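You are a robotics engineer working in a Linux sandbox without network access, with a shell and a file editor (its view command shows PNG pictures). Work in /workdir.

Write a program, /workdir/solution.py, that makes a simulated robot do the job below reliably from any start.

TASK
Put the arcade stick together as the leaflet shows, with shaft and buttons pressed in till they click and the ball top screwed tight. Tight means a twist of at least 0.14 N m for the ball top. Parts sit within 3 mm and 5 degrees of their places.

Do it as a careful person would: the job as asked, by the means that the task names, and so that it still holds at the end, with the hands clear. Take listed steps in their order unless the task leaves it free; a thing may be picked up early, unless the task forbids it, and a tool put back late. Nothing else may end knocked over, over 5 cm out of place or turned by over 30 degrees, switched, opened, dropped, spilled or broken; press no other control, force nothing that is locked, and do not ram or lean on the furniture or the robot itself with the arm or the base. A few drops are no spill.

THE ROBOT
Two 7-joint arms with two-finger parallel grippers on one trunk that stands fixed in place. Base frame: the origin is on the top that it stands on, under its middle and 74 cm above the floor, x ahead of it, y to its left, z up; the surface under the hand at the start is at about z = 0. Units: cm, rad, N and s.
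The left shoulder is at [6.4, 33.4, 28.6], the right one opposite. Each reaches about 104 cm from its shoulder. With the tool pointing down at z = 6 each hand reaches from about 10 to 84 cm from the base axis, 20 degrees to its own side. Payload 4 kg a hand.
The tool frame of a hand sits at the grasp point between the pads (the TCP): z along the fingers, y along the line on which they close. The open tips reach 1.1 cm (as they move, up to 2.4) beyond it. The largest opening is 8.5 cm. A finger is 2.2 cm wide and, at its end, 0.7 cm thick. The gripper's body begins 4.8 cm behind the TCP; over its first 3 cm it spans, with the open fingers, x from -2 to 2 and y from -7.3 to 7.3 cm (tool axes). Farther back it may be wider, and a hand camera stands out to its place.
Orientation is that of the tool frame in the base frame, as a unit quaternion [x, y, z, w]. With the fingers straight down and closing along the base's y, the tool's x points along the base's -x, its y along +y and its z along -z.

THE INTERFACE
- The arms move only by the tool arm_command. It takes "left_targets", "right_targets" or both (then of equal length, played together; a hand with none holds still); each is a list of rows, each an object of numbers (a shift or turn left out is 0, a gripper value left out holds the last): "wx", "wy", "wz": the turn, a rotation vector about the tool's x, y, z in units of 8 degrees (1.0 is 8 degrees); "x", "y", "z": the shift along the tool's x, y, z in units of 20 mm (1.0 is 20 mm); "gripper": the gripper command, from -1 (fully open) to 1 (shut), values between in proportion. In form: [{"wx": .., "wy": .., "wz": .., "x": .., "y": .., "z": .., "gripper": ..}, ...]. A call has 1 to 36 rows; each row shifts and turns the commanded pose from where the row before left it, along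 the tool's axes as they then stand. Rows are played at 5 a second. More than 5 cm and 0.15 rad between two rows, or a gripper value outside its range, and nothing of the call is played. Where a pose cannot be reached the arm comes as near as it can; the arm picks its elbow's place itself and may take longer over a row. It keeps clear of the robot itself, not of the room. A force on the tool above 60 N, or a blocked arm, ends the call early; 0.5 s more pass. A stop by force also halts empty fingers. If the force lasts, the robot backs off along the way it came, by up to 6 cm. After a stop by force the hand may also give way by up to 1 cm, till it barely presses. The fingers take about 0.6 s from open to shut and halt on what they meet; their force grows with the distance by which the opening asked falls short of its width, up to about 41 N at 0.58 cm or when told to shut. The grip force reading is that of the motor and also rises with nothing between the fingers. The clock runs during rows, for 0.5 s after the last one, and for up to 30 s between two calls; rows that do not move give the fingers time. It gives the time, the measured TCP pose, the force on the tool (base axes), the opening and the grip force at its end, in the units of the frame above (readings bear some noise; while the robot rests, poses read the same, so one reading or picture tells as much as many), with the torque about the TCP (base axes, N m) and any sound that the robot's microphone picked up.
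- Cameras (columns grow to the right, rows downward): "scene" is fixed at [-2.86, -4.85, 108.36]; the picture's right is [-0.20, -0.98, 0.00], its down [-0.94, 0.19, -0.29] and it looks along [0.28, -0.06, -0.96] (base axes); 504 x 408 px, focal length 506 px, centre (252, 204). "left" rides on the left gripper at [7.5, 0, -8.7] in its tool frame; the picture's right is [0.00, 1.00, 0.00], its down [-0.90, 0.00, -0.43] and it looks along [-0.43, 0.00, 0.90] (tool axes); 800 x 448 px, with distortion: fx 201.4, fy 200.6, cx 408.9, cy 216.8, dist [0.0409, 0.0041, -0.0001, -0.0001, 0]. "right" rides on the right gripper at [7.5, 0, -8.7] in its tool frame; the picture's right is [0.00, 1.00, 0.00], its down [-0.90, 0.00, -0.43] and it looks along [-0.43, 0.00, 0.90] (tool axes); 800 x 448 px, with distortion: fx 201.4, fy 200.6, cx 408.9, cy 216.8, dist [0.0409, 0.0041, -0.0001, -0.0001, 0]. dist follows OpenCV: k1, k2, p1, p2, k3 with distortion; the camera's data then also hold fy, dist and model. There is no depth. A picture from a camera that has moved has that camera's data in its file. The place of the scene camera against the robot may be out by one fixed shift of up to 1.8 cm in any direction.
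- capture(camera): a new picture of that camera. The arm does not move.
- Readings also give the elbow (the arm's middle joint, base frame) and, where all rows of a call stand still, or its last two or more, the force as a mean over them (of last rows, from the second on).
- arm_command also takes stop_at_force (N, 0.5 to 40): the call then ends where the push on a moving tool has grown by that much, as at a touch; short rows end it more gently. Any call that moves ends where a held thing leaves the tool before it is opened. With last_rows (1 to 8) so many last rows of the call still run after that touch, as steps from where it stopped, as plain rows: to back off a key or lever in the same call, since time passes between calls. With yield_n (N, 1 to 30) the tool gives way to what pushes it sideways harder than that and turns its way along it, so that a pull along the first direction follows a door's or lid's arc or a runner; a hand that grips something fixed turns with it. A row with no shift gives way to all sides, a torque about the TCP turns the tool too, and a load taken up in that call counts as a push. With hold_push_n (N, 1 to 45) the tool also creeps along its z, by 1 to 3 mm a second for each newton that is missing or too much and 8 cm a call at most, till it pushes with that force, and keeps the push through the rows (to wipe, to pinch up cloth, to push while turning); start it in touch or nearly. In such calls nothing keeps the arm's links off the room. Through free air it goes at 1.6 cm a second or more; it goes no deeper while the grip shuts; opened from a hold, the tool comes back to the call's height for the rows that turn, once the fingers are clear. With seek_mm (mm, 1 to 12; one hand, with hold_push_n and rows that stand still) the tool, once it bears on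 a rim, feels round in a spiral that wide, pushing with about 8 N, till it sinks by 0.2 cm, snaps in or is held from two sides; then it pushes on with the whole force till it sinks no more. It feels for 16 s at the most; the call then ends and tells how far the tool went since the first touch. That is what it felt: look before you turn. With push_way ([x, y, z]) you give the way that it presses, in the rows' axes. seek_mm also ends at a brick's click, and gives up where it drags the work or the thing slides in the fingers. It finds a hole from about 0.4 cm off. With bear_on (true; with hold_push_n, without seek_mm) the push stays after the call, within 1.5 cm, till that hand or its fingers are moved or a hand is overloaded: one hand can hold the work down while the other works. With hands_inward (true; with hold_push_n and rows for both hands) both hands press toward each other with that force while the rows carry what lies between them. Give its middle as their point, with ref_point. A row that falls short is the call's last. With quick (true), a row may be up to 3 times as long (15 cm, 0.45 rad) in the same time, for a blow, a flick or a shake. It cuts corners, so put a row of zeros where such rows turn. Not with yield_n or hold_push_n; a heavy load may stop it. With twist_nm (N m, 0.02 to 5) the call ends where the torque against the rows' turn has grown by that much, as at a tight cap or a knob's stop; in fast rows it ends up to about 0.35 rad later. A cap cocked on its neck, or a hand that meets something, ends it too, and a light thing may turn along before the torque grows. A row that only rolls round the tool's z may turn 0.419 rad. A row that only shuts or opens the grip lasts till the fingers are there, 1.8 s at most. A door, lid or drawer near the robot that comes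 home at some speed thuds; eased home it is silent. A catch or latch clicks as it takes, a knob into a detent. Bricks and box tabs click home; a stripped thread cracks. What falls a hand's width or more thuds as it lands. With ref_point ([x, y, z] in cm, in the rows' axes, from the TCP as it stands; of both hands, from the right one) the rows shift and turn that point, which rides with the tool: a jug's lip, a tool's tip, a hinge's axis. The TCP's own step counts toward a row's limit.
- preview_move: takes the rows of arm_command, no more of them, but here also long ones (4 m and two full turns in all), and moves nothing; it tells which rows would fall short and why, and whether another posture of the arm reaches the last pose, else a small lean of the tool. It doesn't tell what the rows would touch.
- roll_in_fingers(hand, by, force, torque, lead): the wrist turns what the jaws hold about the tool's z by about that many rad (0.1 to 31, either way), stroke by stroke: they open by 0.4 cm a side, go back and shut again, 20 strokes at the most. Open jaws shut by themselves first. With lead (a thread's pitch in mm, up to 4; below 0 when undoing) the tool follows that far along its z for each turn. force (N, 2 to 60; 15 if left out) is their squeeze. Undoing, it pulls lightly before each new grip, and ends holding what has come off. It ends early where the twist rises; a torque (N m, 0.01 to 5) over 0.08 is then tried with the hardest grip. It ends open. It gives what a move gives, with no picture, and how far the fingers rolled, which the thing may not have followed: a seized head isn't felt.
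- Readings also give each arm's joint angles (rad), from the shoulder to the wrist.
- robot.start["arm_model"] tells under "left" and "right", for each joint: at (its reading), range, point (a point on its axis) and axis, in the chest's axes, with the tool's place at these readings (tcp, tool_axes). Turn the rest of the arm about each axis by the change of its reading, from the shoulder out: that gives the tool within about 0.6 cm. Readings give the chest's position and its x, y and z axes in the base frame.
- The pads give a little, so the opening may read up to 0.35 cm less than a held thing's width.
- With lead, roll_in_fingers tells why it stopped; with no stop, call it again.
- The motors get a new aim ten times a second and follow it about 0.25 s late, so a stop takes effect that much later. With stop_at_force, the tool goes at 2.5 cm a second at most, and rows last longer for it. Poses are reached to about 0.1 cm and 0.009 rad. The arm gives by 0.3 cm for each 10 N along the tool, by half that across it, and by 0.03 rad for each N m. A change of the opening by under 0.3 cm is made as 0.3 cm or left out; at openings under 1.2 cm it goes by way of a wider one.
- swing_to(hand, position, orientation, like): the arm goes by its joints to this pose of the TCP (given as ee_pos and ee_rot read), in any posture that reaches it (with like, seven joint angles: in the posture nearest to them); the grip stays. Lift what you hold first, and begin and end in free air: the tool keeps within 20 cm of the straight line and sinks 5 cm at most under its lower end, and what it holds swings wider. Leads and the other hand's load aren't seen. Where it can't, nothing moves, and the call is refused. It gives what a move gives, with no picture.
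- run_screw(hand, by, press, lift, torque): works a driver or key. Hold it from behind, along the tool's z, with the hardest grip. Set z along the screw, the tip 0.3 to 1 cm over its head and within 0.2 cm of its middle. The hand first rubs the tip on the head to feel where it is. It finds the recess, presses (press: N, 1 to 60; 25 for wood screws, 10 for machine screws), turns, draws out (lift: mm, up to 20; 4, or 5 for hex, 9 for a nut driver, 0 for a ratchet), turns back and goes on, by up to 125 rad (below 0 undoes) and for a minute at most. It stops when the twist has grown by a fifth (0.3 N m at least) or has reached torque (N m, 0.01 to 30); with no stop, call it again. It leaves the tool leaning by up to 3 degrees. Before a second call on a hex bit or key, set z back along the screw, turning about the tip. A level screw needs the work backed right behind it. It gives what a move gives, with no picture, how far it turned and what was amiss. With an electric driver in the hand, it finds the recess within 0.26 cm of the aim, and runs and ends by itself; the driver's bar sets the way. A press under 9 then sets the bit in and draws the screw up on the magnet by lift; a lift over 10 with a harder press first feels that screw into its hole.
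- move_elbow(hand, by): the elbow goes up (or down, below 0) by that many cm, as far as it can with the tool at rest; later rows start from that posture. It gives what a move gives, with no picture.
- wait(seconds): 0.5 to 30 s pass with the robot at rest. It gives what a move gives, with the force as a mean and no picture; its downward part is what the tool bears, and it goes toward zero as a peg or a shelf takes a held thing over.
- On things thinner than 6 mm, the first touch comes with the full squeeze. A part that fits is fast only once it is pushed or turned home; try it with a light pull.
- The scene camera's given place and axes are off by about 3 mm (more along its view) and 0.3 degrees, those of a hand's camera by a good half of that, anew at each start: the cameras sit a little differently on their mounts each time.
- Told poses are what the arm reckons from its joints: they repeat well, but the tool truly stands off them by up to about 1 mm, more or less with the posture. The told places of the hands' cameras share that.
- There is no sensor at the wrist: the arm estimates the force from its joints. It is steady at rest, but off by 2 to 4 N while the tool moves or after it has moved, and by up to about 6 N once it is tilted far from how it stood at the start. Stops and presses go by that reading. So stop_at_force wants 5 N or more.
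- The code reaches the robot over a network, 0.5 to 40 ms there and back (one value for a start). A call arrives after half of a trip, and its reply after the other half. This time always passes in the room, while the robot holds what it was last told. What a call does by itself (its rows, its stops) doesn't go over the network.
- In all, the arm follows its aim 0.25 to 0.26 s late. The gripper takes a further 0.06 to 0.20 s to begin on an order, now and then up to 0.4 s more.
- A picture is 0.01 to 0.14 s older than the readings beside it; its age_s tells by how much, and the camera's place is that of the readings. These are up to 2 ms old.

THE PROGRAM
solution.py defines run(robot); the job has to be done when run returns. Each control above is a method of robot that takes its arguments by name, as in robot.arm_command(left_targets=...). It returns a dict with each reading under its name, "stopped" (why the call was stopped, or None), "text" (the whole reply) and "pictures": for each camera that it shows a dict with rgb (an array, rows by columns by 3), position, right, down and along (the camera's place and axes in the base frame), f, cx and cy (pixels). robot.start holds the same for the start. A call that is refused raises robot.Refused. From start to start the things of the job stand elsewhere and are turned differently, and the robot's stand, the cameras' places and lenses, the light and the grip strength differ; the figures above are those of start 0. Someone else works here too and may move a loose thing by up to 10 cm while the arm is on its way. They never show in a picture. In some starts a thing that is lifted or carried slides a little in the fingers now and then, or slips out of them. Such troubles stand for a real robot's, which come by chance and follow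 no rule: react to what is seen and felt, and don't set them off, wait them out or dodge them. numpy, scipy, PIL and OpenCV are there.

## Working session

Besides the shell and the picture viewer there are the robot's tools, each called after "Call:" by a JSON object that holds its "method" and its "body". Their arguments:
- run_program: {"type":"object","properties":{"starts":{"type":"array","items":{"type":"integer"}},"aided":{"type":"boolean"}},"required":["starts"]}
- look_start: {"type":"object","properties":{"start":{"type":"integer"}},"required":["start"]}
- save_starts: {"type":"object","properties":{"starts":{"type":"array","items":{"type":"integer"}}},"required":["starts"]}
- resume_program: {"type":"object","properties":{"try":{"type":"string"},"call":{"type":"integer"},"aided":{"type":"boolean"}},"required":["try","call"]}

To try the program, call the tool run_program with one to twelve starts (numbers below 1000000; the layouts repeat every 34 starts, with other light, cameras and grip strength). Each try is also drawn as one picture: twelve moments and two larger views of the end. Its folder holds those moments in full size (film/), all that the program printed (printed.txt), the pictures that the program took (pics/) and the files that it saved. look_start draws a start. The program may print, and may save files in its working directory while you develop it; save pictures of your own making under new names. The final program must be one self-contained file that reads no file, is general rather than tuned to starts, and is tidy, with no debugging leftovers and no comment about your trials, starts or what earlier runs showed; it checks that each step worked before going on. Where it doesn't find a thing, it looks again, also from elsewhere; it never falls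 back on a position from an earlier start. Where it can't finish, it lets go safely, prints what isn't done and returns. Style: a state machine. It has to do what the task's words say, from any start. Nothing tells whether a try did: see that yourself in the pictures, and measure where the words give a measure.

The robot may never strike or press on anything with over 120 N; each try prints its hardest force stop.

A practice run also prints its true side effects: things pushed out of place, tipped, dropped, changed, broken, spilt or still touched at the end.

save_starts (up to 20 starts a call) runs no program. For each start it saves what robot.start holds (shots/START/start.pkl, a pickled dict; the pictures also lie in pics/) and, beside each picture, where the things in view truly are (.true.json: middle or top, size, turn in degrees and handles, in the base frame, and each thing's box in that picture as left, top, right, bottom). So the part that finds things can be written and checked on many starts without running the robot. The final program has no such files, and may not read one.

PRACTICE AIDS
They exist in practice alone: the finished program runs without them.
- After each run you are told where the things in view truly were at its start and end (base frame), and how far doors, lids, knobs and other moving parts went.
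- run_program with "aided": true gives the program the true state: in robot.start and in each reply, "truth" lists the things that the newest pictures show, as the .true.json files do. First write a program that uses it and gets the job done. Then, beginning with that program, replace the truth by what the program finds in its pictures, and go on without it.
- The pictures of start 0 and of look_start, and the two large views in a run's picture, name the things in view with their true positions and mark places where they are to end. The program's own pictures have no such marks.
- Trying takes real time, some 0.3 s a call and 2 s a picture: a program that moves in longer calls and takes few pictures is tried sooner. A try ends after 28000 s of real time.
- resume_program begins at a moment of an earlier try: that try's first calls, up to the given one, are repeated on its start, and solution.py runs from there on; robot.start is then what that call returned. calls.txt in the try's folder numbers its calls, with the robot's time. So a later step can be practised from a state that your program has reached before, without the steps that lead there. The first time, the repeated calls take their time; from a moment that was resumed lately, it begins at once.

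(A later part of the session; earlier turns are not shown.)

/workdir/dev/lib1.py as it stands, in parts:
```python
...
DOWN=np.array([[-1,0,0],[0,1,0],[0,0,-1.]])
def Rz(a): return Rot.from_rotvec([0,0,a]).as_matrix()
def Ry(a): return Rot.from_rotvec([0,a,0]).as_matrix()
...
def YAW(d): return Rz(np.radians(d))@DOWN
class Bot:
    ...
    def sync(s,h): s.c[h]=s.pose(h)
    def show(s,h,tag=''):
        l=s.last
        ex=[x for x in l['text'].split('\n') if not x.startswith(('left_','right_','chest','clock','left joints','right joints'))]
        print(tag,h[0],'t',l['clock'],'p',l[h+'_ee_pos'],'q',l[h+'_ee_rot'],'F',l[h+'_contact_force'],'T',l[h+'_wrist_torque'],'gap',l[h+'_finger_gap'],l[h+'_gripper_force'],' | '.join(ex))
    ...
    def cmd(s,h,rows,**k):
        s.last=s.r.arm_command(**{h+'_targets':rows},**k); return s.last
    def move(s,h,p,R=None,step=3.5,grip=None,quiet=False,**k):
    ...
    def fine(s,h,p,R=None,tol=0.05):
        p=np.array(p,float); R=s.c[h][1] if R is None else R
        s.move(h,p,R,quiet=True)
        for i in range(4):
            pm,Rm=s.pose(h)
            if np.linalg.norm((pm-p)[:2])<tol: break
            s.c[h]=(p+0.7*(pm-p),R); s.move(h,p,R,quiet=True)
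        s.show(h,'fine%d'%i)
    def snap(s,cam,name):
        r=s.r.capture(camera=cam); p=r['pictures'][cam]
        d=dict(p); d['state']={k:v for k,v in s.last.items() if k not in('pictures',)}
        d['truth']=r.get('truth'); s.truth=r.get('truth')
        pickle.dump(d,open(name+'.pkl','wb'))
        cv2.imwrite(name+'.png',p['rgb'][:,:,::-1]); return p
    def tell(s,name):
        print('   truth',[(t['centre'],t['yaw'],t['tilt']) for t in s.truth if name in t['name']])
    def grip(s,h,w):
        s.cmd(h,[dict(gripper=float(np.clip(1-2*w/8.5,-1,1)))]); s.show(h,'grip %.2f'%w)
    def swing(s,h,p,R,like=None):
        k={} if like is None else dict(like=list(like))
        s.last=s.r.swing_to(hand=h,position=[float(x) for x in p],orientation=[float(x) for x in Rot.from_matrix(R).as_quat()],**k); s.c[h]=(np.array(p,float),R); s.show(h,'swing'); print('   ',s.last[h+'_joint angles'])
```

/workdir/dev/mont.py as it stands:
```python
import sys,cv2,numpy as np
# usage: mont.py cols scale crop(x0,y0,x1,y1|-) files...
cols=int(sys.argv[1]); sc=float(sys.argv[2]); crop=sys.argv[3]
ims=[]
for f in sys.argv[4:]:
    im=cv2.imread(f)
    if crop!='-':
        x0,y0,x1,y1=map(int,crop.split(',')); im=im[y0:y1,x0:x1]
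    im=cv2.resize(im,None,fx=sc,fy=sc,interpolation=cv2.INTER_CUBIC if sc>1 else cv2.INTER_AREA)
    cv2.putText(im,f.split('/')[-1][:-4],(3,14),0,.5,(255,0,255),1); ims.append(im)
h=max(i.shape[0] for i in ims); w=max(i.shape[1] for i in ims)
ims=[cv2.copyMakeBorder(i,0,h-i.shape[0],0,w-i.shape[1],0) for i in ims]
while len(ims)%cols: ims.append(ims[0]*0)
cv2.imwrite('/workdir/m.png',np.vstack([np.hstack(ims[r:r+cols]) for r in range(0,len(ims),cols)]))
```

Call:
{"method": "run_program", "body": {"starts": [0], "aided": true}}

```text
start 0: the program ran to its end; ended at 33 s after 35 calls; force stops 0; side effects: stick sleeve is still touched; picture: runs/009_start0/film.png
truly, at the start (base frame, cm): shaft sleeve middle [48.8, -8.3, 1.9], turned -121.0 degrees; dust collar middle [20.0, 20.4, 0.6], turned 111.0 degrees; large arcade button middle [52.0, -43.0, 1.4], turned 36.0 degrees; large arcade button middle [15.6, -36.2, 1.4], turned 90.0 degrees; large arcade button middle [48.6, -31.8, 1.4], turned -52.0 degrees; large arcade button middle [36.2, -28.2, 1.4], turned -134.0 degrees; large arcade button middle [41.9, -44.7, 1.4], turned 118.0 degrees; large arcade button middle [18.6, -46.5, 1.4], turned 55.0 degrees; large arcade button middle [16.2, -3.3, 1.4], turned -51.0 degrees; large arcade button middle [28.7, -36.2, 1.4], turned -113.0 degrees; small arcade button middle [47.8, 24.6, 1.4], turned 87.0 degrees; small arcade button middle [47.5, 14.4, 1.4], turned -98.0 degrees; lever shaft middle [41.7, 29.6, 4.5], turned 91.0 degrees; ball top middle [30.7, 16.2, 1.7], turned -34.0 degrees; leaflet middle [62.5, -2.9, 13.3], turned -89.0 degrees; arcade stick case middle [33.5, -3.6, 2.9], turned -90.0 degrees
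truly, at the end (base frame, cm): shaft sleeve middle [32.4, 5.7, 13.9], turned -121.0 degrees; dust collar middle [20.0, 20.4, 0.6], turned 111.0 degrees; large arcade button middle [52.0, -43.0, 1.4], turned 36.0 degrees; large arcade button middle [15.6, -36.2, 1.4], turned 90.0 degrees; large arcade button middle [48.6, -31.8, 1.4], turned -52.0 degrees; large arcade button middle [36.2, -28.2, 1.4], turned -134.0 degrees; large arcade button middle [41.9, -44.7, 1.4], turned 118.0 degrees; large arcade button middle [18.6, -46.5, 1.4], turned 55.0 degrees; large arcade button middle [16.2, -3.3, 1.4], turned -51.0 degrees; large arcade button middle [28.7, -36.2, 1.4], turned -113.0 degrees; small arcade button middle [47.8, 24.6, 1.4], turned 87.0 degrees; small arcade button middle [47.5, 14.4, 1.4], turned -98.0 degrees; lever shaft middle [32.3, 5.6, 7.1], turned 91.0 degrees; ball top middle [30.7, 16.2, 1.7], turned -34.0 degrees; arcade stick case middle [33.5, -3.6, 2.9], turned -90.0 degrees; peg board middle [38.8, 24.1, 1.3], turned -89.0 degrees
ap 0.88 40.8 
move l t 14.1 p [32.3, 5.61, 12.84] q [0.0, 1.0, 0.0, -0.001] F [-0.4, 0.5, 2.0] T [0.03, 0.17, 0.08] gap 0.88 40.2 
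move l t 14.8 p [32.31, 5.58, 12.59] q [0.0, 1.0, -0.001, 0.0] F [-0.2, 0.3, 1.8] T [-0.07, 0.01, 0.14] gap 0.88 40.7 
move l t 15.5 p [32.32, 5.59, 12.35] q [0.0, 1.0, 0.0, 0.0] F [-0.4, 0.1, 2.0] T [-0.01, -0.09, 0.14] gap 0.88 41.1 
move l t 16.2 p [32.3, 5.62, 12.2] q [0.0, 1.0, 0.0, 0.0] F [-0.7, 0.1, 2.0] T [0.04, -0.04, 0.15] gap 0.88 40.7 
move l t 17.0 p [32.3, 5.6, 11.95] q [0.0, 1.0, 0.0, 0.0] F [-1.2, 0.7, 2.2] T [-0.07, -0.09, 0.14] gap 0.88 41.3 
move l t 17.7 p [32.32, 5.59, 11.75] q [0.0, 1.0, -0.001, 0.0] F [-1.6, 0.6, 2.0] T [-0.04, -0.19, 0.09] gap 0.88 41.3 
move l t 18.4 p [32.34, 5.6, 11.63] q [0.0, 1.0, -0.001, 0.0] F [-1.7, 0.7, 2.2] T [-0.07, -0.2, 0.11] gap 0.88 40.6 
move l t 19.1 p [32.32, 5.61, 11.37] q [0.0, 1.0, 0.0, 0.0] F [-1.8, -0.7, 1.8] T [0.17, -0.15, 0.02] gap 0.88 40.7 
move l t 19.9 p [32.33, 5.62, 11.22] q [0.0, 1.0, 0.0, 0.0] F [-1.5, 0.2, 2.0] T [-0.05, -0.04, 0.06] gap 0.88 41.3 
move l t 20.6 p [32.33, 5.61, 11.11] q [0.0, 1.0, 0.0, 0.0] F [-2.0, 0.2, 5.3] T [-0.02, -0.08, 0.07] gap 0.88 40.7 
move l t 21.3 p [32.33, 5.59, 11.1] q [0.0, 1.0, 0.0, 0.0] F [-2.5, 1.1, 9.7] T [-0.02, -0.02, 0.08] gap 0.88 41.0 
move l t 22.1 p [32.19, 5.59, 11.0] q [0.0, 1.0, 0.0, 0.001] F [-4.7, 2.8, 12.1] T [0.06, 0.01, 0.09] gap 0.88 41.1 heard: snap
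   truth [([32.3, 5.6, 7.1], 91.0, 0)]
move l t 22.8 p [32.19, 5.6, 11.0] q [0.0, 1.0, 0.0, 0.001] F [-1.5, 0.2, 2.3] T [0.06, -0.05, 0.07] gap 0.88 40.8 
grip 3.00 l t 23.8 p [32.19, 5.6, 10.99] q [0.0, 1.0, 0.0, 0.001] F [-0.9, 0.0, 1.9] T [0.03, -0.01, 0.08] gap 3.04 0.0 
move l t 24.9 p [32.39, 5.62, 18.06] q [0.0, 1.0, -0.001, 0.001] F [-0.3, 0.3, -0.2] T [-0.04, -0.03, 0.05] gap 3.04 0.1 
   truth [([32.3, 5.6, 7.1], 91.0, 0)]
move l t 26.9 p [48.85, -8.3, 17.95] q [0.0, 1.0, 0.001, -0.002] F [-1.2, 1.0, 0.4] T [-0.25, 0.02, 0.04] gap 3.04 0.0 
fine0 l t 28.4 p [48.8, -8.33, 5.04] q [0.0, 1.0, 0.0, 0.0] F [1.3, 1.7, 1.7] T [-0.25, 0.36, -0.05] gap 3.04 0.0 
grip 0.00 l t 29.5 p [48.8, -8.33, 5.02] q [0.0, 1.0, 0.0, 0.0] F [1.1, 1.7, 1.8] T [-0.26, 0.32, -0.06] gap 1.36 40.7 
move l t 30.8 p [48.84, -8.28, 17.09] q [0.0, 1.0, 0.0, 0.0] F [-1.4, 1.3, 0.5] T [-0.17, -0.18, 0.03] gap 1.36 41.3 
move l t 32.7 p [32.4, 5.65, 17.03] q [0.0, 1.0, -0.001, 0.001] F [0.4, 0.2, 1.3] T [-0.05, 0.14, 0.04] gap 1.36 41.0 
   truth [([32.4, 5.7, 13.9], -121.0, 0)]
```

```bash
cd /workdir; sed -n 6,14p runs/009_start0/printed.txt | cut -c1-250; cat dev/lib1.py > solution.py; cat >> solution.py <<'E'
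def run(robot):
    b=Bot(robot); h='left'; L=np.array([32.34,5.61])
    b.fine(h,[*L,16]); b.snap(h,'sl1')
    b.move(h,[*L,11.5],step=.4,stop_at_force=6); b.snap(h,'sl2'); b.tell('sleeve')
    b.grip(h,3); b.move(h,[*L,16]); b.snap(h,'sl3'); b.tell('sleeve')
    b.move(h,[20,20.4,16],YAW(-30)); b.grip(h,5)
    print(b.last['left_joint angles'])
    b.fine(h,[20,20.4,4]); b.snap(h,'co0')
    b.fine(h,[20,20.4,2.85]); b.grip(h,0); b.move(h,[20,20.4,16]); b.snap(h,'co1'); b.tell('collar')
    b.move(h,[*L,16],DOWN); b.fine(h,[*L,14.2]); b.snap(h,'co2');b.tell('collar')
    b.move(h,[*L,8.8],step=.4,stop_at_force=6); b.snap(h,'co3'); b.tell('collar')
    b.grip(h,4); b.move(h,[*L,16]); b.snap(h,'co4'); b.tell('collar'); b.tell('sleeve')
    b.move(h,[30.7,16.2,16],YAW(90)); b.grip(h,5.5); b.fine(h,[30.7,16.2,3.0]); b.grip(h,0); b.move(h,[30.7,16.2,16])
    b.move(h,[*L,16],DOWN); b.fine(h,[*L,14.2]); b.snap(h,'ba0');b.tell('ball')
    b.move(h,[*L,12],step=.2,stop_at_force=6); b.snap(h,'ba1'); b.tell('ball')
    for i in range(3):
        b.last=robot.roll_in_fingers(hand=h,by=20,force=20,torque=0.2,lead=1.0); b.show(h,'roll'); print([ (k,v) for k,v in b.last.items() if not k.startswith(('left_','right_','chest','text','truth'))]); b.snap(h,'ba2%d'%i); b.tell('ball')
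E
```

```text
move l t 9.7 p [32.26, 5.56, 15.86] q [0.0, 1.0, -0.001, 0.0] F [1.2, 1.7, 0.8] T [-0.21, 0.28, -0.04] gap 0.88 40.9 
fine1 l t 11.2 p [32.36, 5.61, 13.78] q [0.0, 1.0, -0.001, 0.0] F [0.0, 1.2, 0.9] T [-0.19, 0.17, 0.1] gap 0.88 40.5 
move l t 12.6 p [32.34, 5.62, 13.17] q [0.0, 1.0, 0.0, 0.0] F [0.6, -0.4, 1.6] T [0.01, 0.1, 0.03] gap 0.88 40.6 stopped in row 4 (left hand): the force on the tool changed by as much as was asked; the commanded pose now lies on the row's line, as fa
   truth [([32.5, 5.6, 9.2], 91.0, 1)]
move l t 13.3 p [32.3, 5.58, 13.07] q [0.0, 1.0, 0.0, -0.001] F [-0.5, -0.2, 3.0] T [-0.01, 0.2, 0.05] gap 0.88 40.8 
move l t 14.1 p [32.3, 5.61, 12.84] q [0.0, 1.0, 0.0, -0.001] F [-0.4, 0.5, 2.0] T [0.03, 0.17, 0.08] gap 0.88 40.2 
move l t 14.8 p [32.31, 5.58, 12.59] q [0.0, 1.0, -0.001, 0.0] F [-0.2, 0.3, 1.8] T [-0.07, 0.01, 0.14] gap 0.88 40.7 
move l t 15.5 p [32.32, 5.59, 12.35] q [0.0, 1.0, 0.0, 0.0] F [-0.4, 0.1, 2.0] T [-0.01, -0.09, 0.14] gap 0.88 41.1 
move l t 16.2 p [32.3, 5.62, 12.2] q [0.0, 1.0, 0.0, 0.0] F [-0.7, 0.1, 2.0] T [0.04, -0.04, 0.15] gap 0.88 40.7 
```

Call:
{"method": "resume_program", "body": {"try": "009_start0", "call": 35, "aided": true}}

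```text
start 0: the program ran to its end; ended at 266 s after 53 calls; force stops 0; side effects: none; picture: runs/010_start0/film.png
truly, at the start (base frame, cm): shaft sleeve middle [48.8, -8.3, 1.9], turned -121.0 degrees; dust collar middle [20.0, 20.4, 0.6], turned 111.0 degrees; large arcade button middle [52.0, -43.0, 1.4], turned 36.0 degrees; large arcade button middle [15.6, -36.2, 1.4], turned 90.0 degrees; large arcade button middle [48.6, -31.8, 1.4], turned -52.0 degrees; large arcade button middle [36.2, -28.2, 1.4], turned -134.0 degrees; large arcade button middle [41.9, -44.7, 1.4], turned 118.0 degrees; large arcade button middle [18.6, -46.5, 1.4], turned 55.0 degrees; large arcade button middle [16.2, -3.3, 1.4], turned -51.0 degrees; large arcade button middle [28.7, -36.2, 1.4], turned -113.0 degrees; small arcade button middle [47.8, 24.6, 1.4], turned 87.0 degrees; small arcade button middle [47.5, 14.4, 1.4], turned -98.0 degrees; lever shaft middle [41.7, 29.6, 4.5], turned 91.0 degrees; ball top middle [30.7, 16.2, 1.7], turned -34.0 degrees; leaflet middle [62.5, -2.9, 13.3], turned -89.0 degrees; arcade stick case middle [33.5, -3.6, 2.9], turned -90.0 degrees
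truly, at the end (base frame, cm): shaft sleeve middle [32.3, 5.6, 7.7], turned -117.0 degrees; dust collar middle [20.0, 20.4, 0.6], turned 111.0 degrees; large arcade button middle [52.0, -43.0, 1.4], turned 36.0 degrees; large arcade button middle [15.6, -36.2, 1.4], turned 90.0 degrees; large arcade button middle [48.6, -31.8, 1.4], turned -52.0 degrees; large arcade button middle [36.2, -28.2, 1.4], turned -134.0 degrees; large arcade button middle [41.9, -44.7, 1.4], turned 118.0 degrees; large arcade button middle [18.6, -46.5, 1.4], turned 55.0 degrees; large arcade button middle [16.2, -3.3, 1.4], turned -51.0 degrees; large arcade button middle [28.7, -36.2, 1.4], turned -113.0 degrees; small arcade button middle [47.8, 24.6, 1.4], turned 87.0 degrees; small arcade button middle [47.5, 14.4, 1.4], turned -98.0 degrees; ball top middle [32.3, 5.6, 11.4], turned -161.0 degrees; arcade stick case middle [33.5, -3.6, 2.9], turned -90.0 degrees; peg board middle [38.1, 23.9, 1.3], turned -91.0 degrees; leaflet middle [62.5, -2.9, 13.3], turned -89.0 degrees
.16, 0.06] gap 4.0 0.1 
move l t 58.9 p [32.36, 5.52, 16.05] q [-0.002, 1.0, 0.0, -0.001] F [-1.1, 1.1, 0.4] T [-0.15, -0.07, -0.06] gap 4.0 0.1 
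   truth [([20.0, 20.4, 0.6], 111.0, 0)]
   truth [([32.3, 5.6, 7.7], -117.0, 0)]
move l t 62.1 p [30.78, 16.1, 15.94] q [-0.707, 0.707, -0.002, -0.002] F [-0.7, -1.7, -0.2] T [0.21, -0.12, 0.05] gap 4.0 0.0 
grip 5.50 l t 63.2 p [30.78, 16.11, 15.94] q [-0.706, 0.708, -0.002, -0.002] F [-0.5, -1.5, 0.0] T [0.19, -0.1, 0.06] gap 5.49 0.0 
fine3 l t 67.5 p [30.65, 16.17, 3.0] q [-0.706, 0.708, -0.002, -0.002] F [0.7, -0.1, 1.6] T [0.08, 0.25, 0.06] gap 5.49 0.1 
grip 0.00 l t 69.1 p [30.74, 16.19, 3.3] q [-0.706, 0.708, -0.004, 0.002] F [-0.9, 1.4, 8.5] T [-0.04, 0.09, -0.02] gap 3.48 40.2 
move l t 70.4 p [30.58, 16.27, 16.01] q [-0.706, 0.708, -0.004, 0.001] F [0.2, 2.6, -0.4] T [-0.42, 0.14, -0.09] gap 3.48 39.5 
move l t 73.5 p [32.33, 5.63, 16.02] q [-0.002, 1.0, -0.001, 0.002] F [0.3, 1.5, -0.6] T [-0.2, 0.17, -0.05] gap 3.48 39.7 
fine2 l t 75.7 p [32.31, 5.59, 14.13] q [-0.001, 1.0, -0.001, 0.002] F [0.7, -0.5, 0.2] T [0.02, 0.2, 0.12] gap 3.48 40.2 
   truth [([32.3, 5.6, 12.6], -123.0, 1)]
move l t 77.3 p [32.32, 5.64, 13.62] q [-0.001, 1.0, -0.003, 0.002] F [0.8, 0.3, 1.8] T [0.03, 0.19, 0.11] gap 3.48 40.2 stopped in row 5 (left hand): the force on the tool changed by as much as was asked; the commanded pose now lies on the row's line, as far along as the tool got
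   truth [([32.3, 5.6, 12.0], -123.0, 0)]
roll l t 138.9 p [32.34, 5.6, 13.42] q [0.706, 0.708, -0.006, -0.003] F [-1.6, 1.9, 0.1] T [-0.33, -0.16, 0.07] gap 5.04 0.1 fingers rolled: 14.137 | strokes: 6
[('stopped', None), ('clock', 138.9), ('fingers rolled', 14.137), ('strokes', 6), ('pictures', {})]
   truth [([32.3, 5.6, 11.8], 147.0, 0)]
roll l t 199.7 p [32.32, 5.66, 13.28] q [0.708, 0.706, -0.002, 0.003] F [0.1, 0.3, 1.9] T [-0.03, 0.19, 0.01] gap 5.04 0.1 fingers rolled: 12.566 | strokes: 5
[('stopped', None), ('clock', 199.7), ('fingers rolled', 12.566), ('strokes', 5), ('pictures', {})]
   truth [([32.3, 5.6, 11.6], 146.0, 0)]
roll l t 266.2 p [32.31, 5.65, 13.18] q [-0.196, 0.981, 0.0, -0.001] F [-0.2, -0.2, 1.5] T [-0.03, 0.14, 0.02] gap 5.08 0.1 fingers rolled: 11.449 | strokes: 6 | stopped: the twist at the wrist rose to the torque asked for
[('stopped', 'the twist at the wrist rose to the torque asked for'), ('clock', 266.2), ('fingers rolled', 11.449), ('strokes', 6), ('pictures', {})]
   truth [([32.3, 5.6, 11.4], -161.0, 0)]
```

```bash
cd /workdir; head -22 runs/010_start0/printed.txt | cut -c1-190; cd runs/010_start0; python3 ../../dev/mont.py 5 2 330,140,490,310 sl1.png sl2.png sl3.png co0.png co1.png co2.png co3.png co4.png ba0.png ba22.png
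```

```text
fine3 l t 36.4 p [32.28, 5.57, 16.02] q [0.0, 1.0, 0.0, 0.0] F [-1.5, 1.1, -0.2] T [-0.09, -0.13, -0.02] gap 1.36 40.5 
move l t 39.4 p [32.32, 5.59, 11.59] q [0.0, 1.0, 0.0, 0.0] F [-0.5, -0.5, 1.1] T [0.04, 0.13, 0.06] gap 1.36 41.4 
   truth [([32.3, 5.6, 8.5], -121.0, 0)]
grip 3.00 l t 40.4 p [32.32, 5.59, 11.58] q [0.0, 1.0, 0.0, 0.0] F [-0.5, -0.6, 1.0] T [0.05, 0.13, 0.06] gap 3.04 0.0 
move l t 41.3 p [32.34, 5.65, 16.09] q [0.0, 1.0, 0.0, 0.001] F [-0.7, 0.3, 0.3] T [-0.03, -0.08, -0.08] gap 3.04 0.1 
   truth [([32.3, 5.6, 7.7], -117.0, 0)]
move l t 43.2 p [19.91, 20.37, 16.14] q [0.26, 0.966, 0.001, 0.0] F [1.9, 0.9, 0.1] T [-0.12, 0.28, -0.06] gap 3.04 0.1 
grip 5.00 l t 44.4 p [19.92, 20.39, 16.1] q [0.26, 0.966, 0.001, -0.001] F [1.3, 1.9, 0.5] T [-0.16, 0.28, -0.05] gap 5.04 0.0 
[0.077, -0.038, -0.62, 2.449, -0.031, 0.726, 2.993]
fine0 l t 45.7 p [20.02, 20.39, 11.87] q [0.26, 0.966, 0.001, -0.001] F [0.6, -0.2, 0.6] T [-0.1, 0.22, 0.02] gap 5.04 0.1 left hand out of reach, approached as far as the arm can: row 2 (ro
fine0 l t 47.0 p [20.0, 20.36, 11.65] q [0.26, 0.966, 0.001, 0.0] F [0.2, -0.5, 0.4] T [0.16, 0.15, 0.11] gap 5.04 0.0 left hand out of reach, approached as far as the arm can: row 1 (row 1:
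grip 0.00 l t 48.1 p [20.0, 20.36, 11.65] q [0.26, 0.966, 0.002, 0.0] F [0.3, -0.7, 0.4] T [0.18, 0.16, 0.11] gap 0.0 32.9 
move l t 49.3 p [20.04, 20.41, 15.95] q [0.26, 0.966, 0.002, 0.001] F [-1.3, 0.0, 0.9] T [-0.06, -0.14, -0.07] gap 0.0 32.5 
   truth [([20.0, 20.4, 0.6], 111.0, 0)]
move l t 51.7 p [32.39, 5.55, 15.9] q [-0.003, 1.0, 0.002, -0.004] F [-0.4, 0.2, 1.6] T [0.0, 0.04, -0.03] gap 0.0 33.1 
fine3 l t 55.3 p [32.26, 5.56, 14.25] q [-0.002, 1.0, 0.001, -0.002] F [0.7, 1.6, 0.6] T [-0.2, 0.2, -0.01] gap 0.0 32.7 
   truth [([20.0, 20.4, 0.6], 111.0, 0)]
move l t 57.0 p [32.25, 5.69, 12.9] q [-0.002, 1.0, 0.002, -0.002] F [-0.2, 1.2, 3.1] T [-0.03, 0.16, 0.02] gap 0.0 31.2 stopped in row 5 (left hand): the force on the tool changed by as muc
   truth [([20.0, 20.4, 0.6], 111.0, 0)]
grip 4.00 l t 58.2 p [32.32, 5.56, 12.89] q [-0.002, 1.0, 0.002, -0.002] F [0.1, 1.5, 1.3] T [-0.21, 0.16, 0.06] gap 4.0 0.1 
move l t 58.9 p [32.36, 5.52, 16.05] q [-0.002, 1.0, 0.0, -0.001] F [-1.1, 1.1, 0.4] T [-0.15, -0.07, -0.06] gap 4.0 0.1 
   truth [([20.0, 20.4, 0.6], 111.0, 0)]
```

View /workdir/m.png

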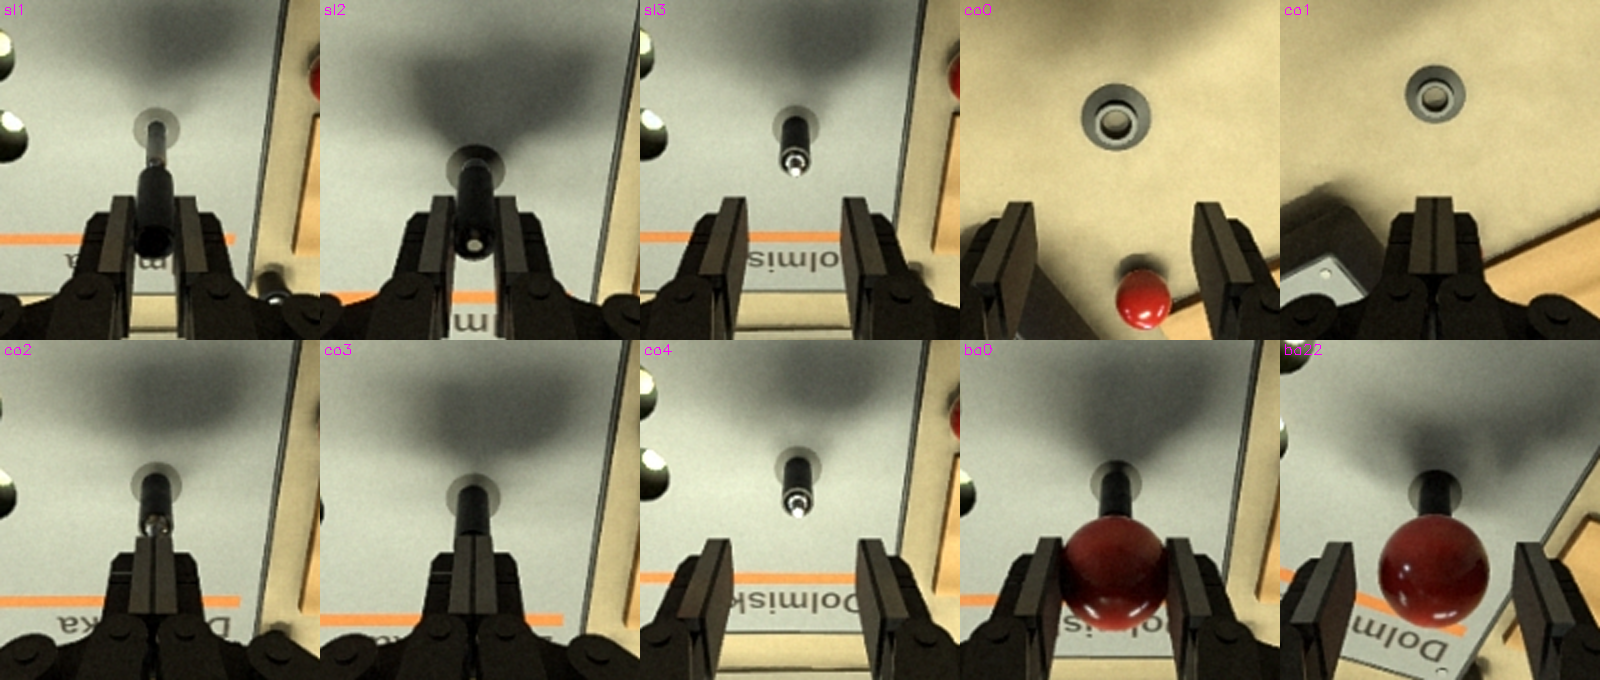

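```bash
cd /workdir
tail -3 runs/010_start0/calls.txt; cat dev/lib1.py > solution.py; cat >> solution.py <<'E'
def run(robot):
    b=Bot(robot); h='left'
    for tq in (0.15,0.2,0.25,0.3,0.4,0.5,0.7,1.0):
        b.last=robot.roll_in_fingers(hand=h,by=3,force=20,torque=tq,lead=1.0); b.show(h,'roll %.2f'%tq); b.snap(h,'x'); b.tell('ball'); b.tell('lever shaft'); b.tell('sleeve')
E
```

```text
86 199.8 s capture
87 266.2 s roll_in_fingers
88 266.2 s capture
```

Call:
{"method": "resume_program", "body": {"try": "010_start0", "call": 88, "aided": true}}

```text
start 0: the program ran to its end; ended at 381 s after 16 calls; force stops 0; side effects: none; picture: runs/011_start0/film.png
truly, at the start (base frame, cm): shaft sleeve middle [48.8, -8.3, 1.9], turned -121.0 degrees; dust collar middle [20.0, 20.4, 0.6], turned 111.0 degrees; large arcade button middle [52.0, -43.0, 1.4], turned 36.0 degrees; large arcade button middle [15.6, -36.2, 1.4], turned 90.0 degrees; large arcade button middle [48.6, -31.8, 1.4], turned -52.0 degrees; large arcade button middle [36.2, -28.2, 1.4], turned -134.0 degrees; large arcade button middle [41.9, -44.7, 1.4], turned 118.0 degrees; large arcade button middle [18.6, -46.5, 1.4], turned 55.0 degrees; large arcade button middle [16.2, -3.3, 1.4], turned -51.0 degrees; large arcade button middle [28.7, -36.2, 1.4], turned -113.0 degrees; small arcade button middle [47.8, 24.6, 1.4], turned 87.0 degrees; small arcade button middle [47.5, 14.4, 1.4], turned -98.0 degrees; lever shaft middle [41.7, 29.6, 4.5], turned 91.0 degrees; ball top middle [30.7, 16.2, 1.7], turned -34.0 degrees; leaflet middle [62.5, -2.9, 13.3], turned -89.0 degrees; arcade stick case middle [33.5, -3.6, 2.9], turned -90.0 degrees
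truly, at the end (base frame, cm): shaft sleeve middle [32.3, 5.6, 7.7], turned -117.0 degrees; dust collar middle [20.0, 20.4, 0.6], turned 111.0 degrees; large arcade button middle [52.0, -43.0, 1.4], turned 36.0 degrees; large arcade button middle [15.6, -36.2, 1.4], turned 90.0 degrees; large arcade button middle [48.6, -31.8, 1.4], turned -52.0 degrees; large arcade button middle [36.2, -28.2, 1.4], turned -134.0 degrees; large arcade button middle [41.9, -44.7, 1.4], turned 118.0 degrees; large arcade button middle [18.6, -46.5, 1.4], turned 55.0 degrees; large arcade button middle [16.2, -3.3, 1.4], turned -51.0 degrees; large arcade button middle [28.7, -36.2, 1.4], turned -113.0 degrees; small arcade button middle [47.8, 24.6, 1.4], turned 87.0 degrees; small arcade button middle [47.5, 14.4, 1.4], turned -98.0 degrees; ball top middle [32.3, 5.6, 11.4], turned 27.0 degrees; arcade stick case middle [33.5, -3.6, 2.9], turned -90.0 degrees; peg board middle [38.1, 23.9, 1.3], turned -91.0 degrees; leaflet middle [62.5, -2.9, 13.3], turned -89.0 degrees
e asked for
   truth [([32.3, 5.6, 11.4], -164.0, 0)]
   truth [([32.3, 5.6, 7.1], 44.0, 0)]
   truth [([32.3, 5.6, 7.7], -117.0, 0)]
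roll 0.20 l t 289.7 p [32.27, 5.62, 13.22] q [-0.152, 0.988, -0.001, -0.001] F [0.6, 0.4, 0.5] T [0.0, 0.17, 0.07] gap 5.08 0.1 fingers rolled: 0.035 | strokes: 2 | stopped: the twist at the wrist rose to the torque asked for
   truth [([32.3, 5.6, 11.4], -169.0, 0)]
   truth [([32.3, 5.6, 7.1], 42.0, 0)]
   truth [([32.3, 5.6, 7.7], -117.0, 0)]
roll 0.25 l t 301.7 p [32.28, 5.62, 13.24] q [-0.081, 0.997, -0.001, 0.0] F [0.0, -0.4, 1.2] T [0.04, 0.17, 0.03] gap 5.08 0.0 fingers rolled: 0.035 | strokes: 2 | stopped: the twist at the wrist rose to the torque asked for
   truth [([32.3, 5.6, 11.4], -178.0, 0)]
   truth [([32.3, 5.6, 7.1], 35.0, 0)]
   truth [([32.3, 5.6, 7.7], -117.0, 0)]
roll 0.30 l t 313.6 p [32.3, 5.62, 13.28] q [-0.031, 1.0, -0.001, 0.001] F [0.5, 0.3, 0.3] T [-0.11, 0.13, -0.09] gap 5.08 0.0 fingers rolled: 0.035 | strokes: 2 | stopped: the twist at the wrist rose to the torque asked for
   truth [([32.3, 5.6, 11.4], 177.0, 0)]
   truth [([32.3, 5.6, 7.1], 30.0, 0)]
   truth [([32.3, 5.6, 7.7], -117.0, 0)]
roll 0.40 l t 325.7 p [32.33, 5.63, 13.28] q [0.047, 0.999, -0.002, 0.001] F [-1.5, -0.7, 0.4] T [0.07, -0.13, -0.09] gap 5.08 0.1 fingers rolled: 0.035 | strokes: 2 | stopped: the twist at the wrist rose to the torque asked for
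   truth [([32.3, 5.6, 11.4], 169.0, 0)]
   truth [([32.3, 5.6, 7.1], 22.0, 0)]
   truth [([32.3, 5.6, 7.7], -117.0, 0)]
roll 0.50 l t 337.7 p [32.35, 5.61, 13.29] q [0.11, 0.994, -0.002, 0.003] F [0.0, -0.4, 2.0] T [0.06, 0.1, -0.06] gap 5.08 0.1 fingers rolled: 0.035 | strokes: 2 | stopped: the twist at the wrist rose to the torque asked for
   truth [([32.3, 5.6, 11.4], 163.0, 0)]
   truth [([32.3, 5.6, 7.1], 15.0, 0)]
   truth [([32.3, 5.6, 7.7], -117.0, 0)]
roll 0.70 l t 349.8 p [32.36, 5.61, 13.23] q [0.245, 0.969, -0.004, 0.004] F [1.4, 0.5, 2.5] T [-0.14, 0.25, 0.08] gap 5.08 0.1 fingers rolled: 0.14 | strokes: 2 | stopped: the twist at the wrist rose to the torque asked for
   truth [([32.3, 5.6, 11.4], 151.0, 0)]
   truth [([32.3, 5.6, 7.1], 4.0, 0)]
   truth [([32.3, 5.6, 7.7], -117.0, 0)]
roll 1.00 l t 381.2 p [32.36, 5.64, 13.18] q [0.19, 0.982, -0.01, 0.004] F [-0.2, -0.6, 0.3] T [0.07, 0.01, 0.08] gap 5.12 0.1 fingers rolled: 3.002 | strokes: 4
   truth [([32.3, 5.6, 11.4], 27.0, 0)]
   truth [([32.3, 5.6, 7.1], -119.0, 0)]
   truth [([32.3, 5.6, 7.7], -117.0, 0)]
```

```bash
cd /workdir; cat runs/011_start0/printed.txt | cut -c1-290 | grep -v "truth \[\]"
```

```text
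roll 0.15 l t 277.9 p [32.27, 5.62, 13.21] q [-0.18, 0.984, -0.001, -0.001] F [0.8, 0.1, 0.6] T [-0.04, 0.21, -0.01] gap 5.08 0.0 fingers rolled: 0.035 | strokes: 2 | stopped: the twist at the wrist rose to the torque asked for
   truth [([32.3, 5.6, 11.4], -164.0, 0)]
   truth [([32.3, 5.6, 7.1], 44.0, 0)]
   truth [([32.3, 5.6, 7.7], -117.0, 0)]
roll 0.20 l t 289.7 p [32.27, 5.62, 13.22] q [-0.152, 0.988, -0.001, -0.001] F [0.6, 0.4, 0.5] T [0.0, 0.17, 0.07] gap 5.08 0.1 fingers rolled: 0.035 | strokes: 2 | stopped: the twist at the wrist rose to the torque asked for
   truth [([32.3, 5.6, 11.4], -169.0, 0)]
   truth [([32.3, 5.6, 7.1], 42.0, 0)]
   truth [([32.3, 5.6, 7.7], -117.0, 0)]
roll 0.25 l t 301.7 p [32.28, 5.62, 13.24] q [-0.081, 0.997, -0.001, 0.0] F [0.0, -0.4, 1.2] T [0.04, 0.17, 0.03] gap 5.08 0.0 fingers rolled: 0.035 | strokes: 2 | stopped: the twist at the wrist rose to the torque asked for
   truth [([32.3, 5.6, 11.4], -178.0, 0)]
   truth [([32.3, 5.6, 7.1], 35.0, 0)]
   truth [([32.3, 5.6, 7.7], -117.0, 0)]
roll 0.30 l t 313.6 p [32.3, 5.62, 13.28] q [-0.031, 1.0, -0.001, 0.001] F [0.5, 0.3, 0.3] T [-0.11, 0.13, -0.09] gap 5.08 0.0 fingers rolled: 0.035 | strokes: 2 | stopped: the twist at the wrist rose to the torque asked for
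   truth [([32.3, 5.6, 11.4], 177.0, 0)]
   truth [([32.3, 5.6, 7.1], 30.0, 0)]
   truth [([32.3, 5.6, 7.7], -117.0, 0)]
roll 0.40 l t 325.7 p [32.33, 5.63, 13.28] q [0.047, 0.999, -0.002, 0.001] F [-1.5, -0.7, 0.4] T [0.07, -0.13, -0.09] gap 5.08 0.1 fingers rolled: 0.035 | strokes: 2 | stopped: the twist at the wrist rose to the torque asked for
   truth [([32.3, 5.6, 11.4], 169.0, 0)]
   truth [([32.3, 5.6, 7.1], 22.0, 0)]
   truth [([32.3, 5.6, 7.7], -117.0, 0)]
roll 0.50 l t 337.7 p [32.35, 5.61, 13.29] q [0.11, 0.994, -0.002, 0.003] F [0.0, -0.4, 2.0] T [0.06, 0.1, -0.06] gap 5.08 0.1 fingers rolled: 0.035 | strokes: 2 | stopped: the twist at the wrist rose to the torque asked for
   truth [([32.3, 5.6, 11.4], 163.0, 0)]
   truth [([32.3, 5.6, 7.1], 15.0, 0)]
   truth [([32.3, 5.6, 7.7], -117.0, 0)]
roll 0.70 l t 349.8 p [32.36, 5.61, 13.23] q [0.245, 0.969, -0.004, 0.004] F [1.4, 0.5, 2.5] T [-0.14, 0.25, 0.08] gap 5.08 0.1 fingers rolled: 0.14 | strokes: 2 | stopped: the twist at the wrist rose to the torque asked for
   truth [([32.3, 5.6, 11.4], 151.0, 0)]
   truth [([32.3, 5.6, 7.1], 4.0, 0)]
   truth [([32.3, 5.6, 7.7], -117.0, 0)]
roll 1.00 l t 381.2 p [32.36, 5.64, 13.18] q [0.19, 0.982, -0.01, 0.004] F [-0.2, -0.6, 0.3] T [0.07, 0.01, 0.08] gap 5.12 0.1 fingers rolled: 3.002 | strokes: 4
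   truth [([32.3, 5.6, 11.4], 27.0, 0)]
   truth [([32.3, 5.6, 7.1], -119.0, 0)]
   truth [([32.3, 5.6, 7.7], -117.0, 0)]
```

```bash
cd /workdir; cat dev/lib1.py > solution.py; cat >> solution.py <<'E'
def run(robot):
    b=Bot(robot); h='left'
    b.last=robot.roll_in_fingers(hand=h,by=9.0,force=20,torque=0.2,lead=1.0); b.show(h,'roll'); b.sync(h)
    print(b.last['left_joint angles'])
    q7=b.last['left_joint angles'][6]
    n=int((q7+1.5)/.4)
    b.cmd(h,[dict(wz=-np.sign(n)*.4/np.radians(8))]*max(1,abs(n))); b.show(h,'back'); print(b.last['left_joint angles'])
    b.grip(h,0)
    for i in range(24):
        b.cmd(h,[dict(wz=.07/np.radians(8))]*2+[dict(x=0)]*2)
        if i%2==0 or i>10:
            t=robot.capture(camera='right')['truth'] if 0 else b.last['truth']
        print(i,b.last['left_joint angles'][6],b.last['left_wrist_torque'],b.last['left_contact_force'],b.last.get('heard'),[(x['name'][:4],x['yaw']) for x in b.last['truth'] if x['name'] in('ball top','lever shaft')])
    b.grip(h,5)
E
```

```text
(no output)
```

Call:
{"method": "resume_program", "body": {"try": "010_start0", "call": 86, "aided": true}}

```text
start 0: the program ran to its end; ended at 282 s after 28 calls; force stops 0; side effects: none; picture: runs/012_start0/film.png
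truly, at the start (base frame, cm): shaft sleeve middle [48.8, -8.3, 1.9], turned -121.0 degrees; dust collar middle [20.0, 20.4, 0.6], turned 111.0 degrees; large arcade button middle [52.0, -43.0, 1.4], turned 36.0 degrees; large arcade button middle [15.6, -36.2, 1.4], turned 90.0 degrees; large arcade button middle [48.6, -31.8, 1.4], turned -52.0 degrees; large arcade button middle [36.2, -28.2, 1.4], turned -134.0 degrees; large arcade button middle [41.9, -44.7, 1.4], turned 118.0 degrees; large arcade button middle [18.6, -46.5, 1.4], turned 55.0 degrees; large arcade button middle [16.2, -3.3, 1.4], turned -51.0 degrees; large arcade button middle [28.7, -36.2, 1.4], turned -113.0 degrees; small arcade button middle [47.8, 24.6, 1.4], turned 87.0 degrees; small arcade button middle [47.5, 14.4, 1.4], turned -98.0 degrees; lever shaft middle [41.7, 29.6, 4.5], turned 91.0 degrees; ball top middle [30.7, 16.2, 1.7], turned -34.0 degrees; leaflet middle [62.5, -2.9, 13.3], turned -89.0 degrees; arcade stick case middle [33.5, -3.6, 2.9], turned -90.0 degrees
truly, at the end (base frame, cm): shaft sleeve middle [32.3, 5.6, 7.7], turned -117.0 degrees; dust collar middle [20.0, 20.4, 0.6], turned 111.0 degrees; large arcade button middle [52.0, -43.0, 1.4], turned 36.0 degrees; large arcade button middle [15.6, -36.2, 1.4], turned 90.0 degrees; large arcade button middle [48.6, -31.8, 1.4], turned -52.0 degrees; large arcade button middle [36.2, -28.2, 1.4], turned -134.0 degrees; large arcade button middle [41.9, -44.7, 1.4], turned 118.0 degrees; large arcade button middle [18.6, -46.5, 1.4], turned 55.0 degrees; large arcade button middle [16.2, -3.3, 1.4], turned -51.0 degrees; large arcade button middle [28.7, -36.2, 1.4], turned -113.0 degrees; small arcade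 button middle [47.8, 24.6, 1.4], turned 87.0 degrees; small arcade button middle [47.5, 14.4, 1.4], turned -98.0 degrees; ball top middle [32.3, 5.6, 11.4], turned 158.0 degrees; arcade stick case middle [33.5, -3.6, 2.9], turned -90.0 degrees; peg board middle [38.1, 23.9, 1.3], turned -91.0 degrees; leaflet middle [62.5, -2.9, 13.3], turned -89.0 degrees
18, 1.963, 0.845, 1.051, 2.651]
back l t 248.3 p [32.28, 5.54, 13.31] q [0.989, -0.146, 0.002, 0.001] F [-0.9, 0.5, 1.5] T [-0.12, -0.16, -0.04] gap 5.01 0.0 
[1.702, 1.018, 1.646, 2.021, -1.04, 1.396, 0.588]
grip 0.00 l t 249.4 p [32.3, 5.61, 13.28] q [0.989, -0.145, 0.002, 0.002] F [-0.4, 0.6, 3.1] T [-0.22, -0.16, -0.01] gap 3.45 41.3 
0 0.709 [-0.17, -0.16, 0.03] [-1.2, 0.7, 1.4] None [('leve', 51.0), ('ball', -18.0)]
1 0.841 [-0.05, 0.21, 0.01] [-0.2, -0.2, 1.3] None [('leve', 50.0), ('ball', -26.0)]
2 0.962 [-0.01, 0.19, 0.01] [0.7, 0.2, -0.1] None [('leve', 49.0), ('ball', -34.0)]
3 1.089 [-0.2, 0.12, -0.03] [0.0, 0.7, 0.5] None [('leve', 48.0), ('ball', -42.0)]
4 1.204 [-0.14, 0.05, 0.02] [-0.2, 1.0, 0.8] None [('leve', 48.0), ('ball', -50.0)]
5 1.337 [-0.15, 0.37, 0.08] [1.7, 1.2, 1.2] None [('leve', 46.0), ('ball', -58.0)]
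6 1.452 [-0.2, 0.03, 0.04] [-0.3, 1.2, 1.9] None [('leve', 45.0), ('ball', -66.0)]
7 1.571 [-0.09, 0.08, 0.03] [-0.7, 1.0, -0.3] None [('leve', 45.0), ('ball', -74.0)]
8 1.684 [-0.13, 0.01, -0.02] [0.3, 0.3, 1.1] None [('leve', 44.0), ('ball', -82.0)]
9 1.812 [-0.09, 0.05, -0.03] [-0.9, 0.4, 1.3] None [('leve', 43.0), ('ball', -90.0)]
10 1.92 [-0.07, 0.13, -0.03] [0.0, -0.1, 2.1] None [('leve', 42.0), ('ball', -98.0)]
11 2.04 [-0.12, 0.12, -0.03] [0.8, 0.6, 2.3] None [('leve', 42.0), ('ball', -106.0)]
12 2.15 [-0.13, 0.15, 0.03] [0.2, 0.9, 1.6] None [('leve', 41.0), ('ball', -114.0)]
13 2.267 [0.01, 0.24, 0.0] [0.0, 0.1, 1.6] None [('leve', 41.0), ('ball', -122.0)]
14 2.381 [-0.24, 0.05, -0.06] [0.2, 1.1, 0.4] None [('leve', 40.0), ('ball', -130.0)]
15 2.489 [-0.1, 0.05, -0.06] [-0.8, 1.0, 0.9] None [('leve', 39.0), ('ball', -138.0)]
16 2.609 [0.0, -0.13, -0.03] [-2.0, 0.5, 1.0] None [('leve', 39.0), ('ball', -146.0)]
17 2.714 [-0.19, -0.11, 0.0] [-1.5, 1.1, 1.6] None [('leve', 37.0), ('ball', -154.0)]
18 2.789 [0.03, -0.09, 0.02] [-1.6, 1.2, 1.0] None [('leve', 33.0), ('ball', -162.0)]
19 2.866 [-0.21, -0.08, 0.05] [0.0, 2.4, 2.0] None [('leve', 29.0), ('ball', -170.0)]
20 2.934 [-0.01, 0.14, 0.1] [0.1, -0.5, 1.2] None [('leve', 25.0), ('ball', -178.0)]
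21 3.002 [0.0, 0.23, 0.03] [0.9, 1.1, 1.9] None [('leve', 20.0), ('ball', 174.0)]
22 3.054 [-0.22, 0.21, -0.05] [1.0, 1.9, 2.7] None [('leve', 16.0), ('ball', 166.0)]
23 3.058 [-0.34, 0.19, -0.06] [0.6, 1.7, 1.4] None [('leve', 11.0), ('ball', 158.0)]
grip 5.00 l t 282.4 p [32.29, 5.65, 13.24] q [0.253, 0.967, 0.001, 0.001] F [0.4, 1.7, 1.3] T [-0.32, 0.2, -0.07] gap 4.97 0.1
```

```bash
cd /workdir; head -12 runs/012_start0/printed.txt | cut -c1-200
```

```text
roll l t 245.1 p [32.29, 5.62, 13.29] q [0.545, 0.839, 0.0, 0.001] F [-0.6, -1.4, 0.7] T [0.13, 0.11, -0.13] gap 5.01 0.0 fingers rolled: 9.006 | strokes: 4
[0.031, 0.761, -1.218, 1.963, 0.845, 1.051, 2.651]
back l t 248.3 p [32.28, 5.54, 13.31] q [0.989, -0.146, 0.002, 0.001] F [-0.9, 0.5, 1.5] T [-0.12, -0.16, -0.04] gap 5.01 0.0 
[1.702, 1.018, 1.646, 2.021, -1.04, 1.396, 0.588]
grip 0.00 l t 249.4 p [32.3, 5.61, 13.28] q [0.989, -0.145, 0.002, 0.002] F [-0.4, 0.6, 3.1] T [-0.22, -0.16, -0.01] gap 3.45 41.3 
0 0.709 [-0.17, -0.16, 0.03] [-1.2, 0.7, 1.4] None [('leve', 51.0), ('ball', -18.0)]
1 0.841 [-0.05, 0.21, 0.01] [-0.2, -0.2, 1.3] None [('leve', 50.0), ('ball', -26.0)]
2 0.962 [-0.01, 0.19, 0.01] [0.7, 0.2, -0.1] None [('leve', 49.0), ('ball', -34.0)]
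3 1.089 [-0.2, 0.12, -0.03] [0.0, 0.7, 0.5] None [('leve', 48.0), ('ball', -42.0)]
4 1.204 [-0.14, 0.05, 0.02] [-0.2, 1.0, 0.8] None [('leve', 48.0), ('ball', -50.0)]
5 1.337 [-0.15, 0.37, 0.08] [1.7, 1.2, 1.2] None [('leve', 46.0), ('ball', -58.0)]
6 1.452 [-0.2, 0.03, 0.04] [-0.3, 1.2, 1.9] None [('leve', 45.0), ('ball', -66.0)]
```

```bash
cd /workdir
cat dev/lib1.py > solution.py; cat >> solution.py <<'E'
import time
def run(robot):
    t0=time.time()
    b=Bot(robot)
    RV=np.array([[0,0,1],[1,0,0],[0,1,0.]]).T
    b.move('left',[38,20,28])
    b.swing('right',[38,-16,22],RV)
    print(time.time()-t0)
    b.move('left',[38,2,17],YAW(-90)); 
    for w in (8.5,4.6,2.5): b.grip('left',w); b.snap('right','front%d'%w)
    print(time.time()-t0)
    b.grip('left',4.6)
    b.move('left',[38,2,17],YAW(0)); b.snap('right','side')
    b.move('left',[38,2,17],YAW(90)); b.snap('right','back')
    print(time.time()-t0)
    b.swing('right',[35,-40,35],YAW(-90)); print(time.time()-t0)
    b.swing('left',[26,12,18],Rz(np.radians(200))@Ry(np.radians(-20))@DOWN); b.snap('left','mast0')
    b.swing('left',[18,16,35],Rz(np.radians(230))@DOWN); b.snap('left','mast1')
    b.swing('left',[30,25,35],YAW(90)); b.snap('scene','mast2')
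    b.swing('right',[12,-12,25],Rz(np.radians(110))@Ry(np.radians(-10))@DOWN); b.snap('right','mast3')
    print(time.time()-t0)
E
```

```text
(no output)
```

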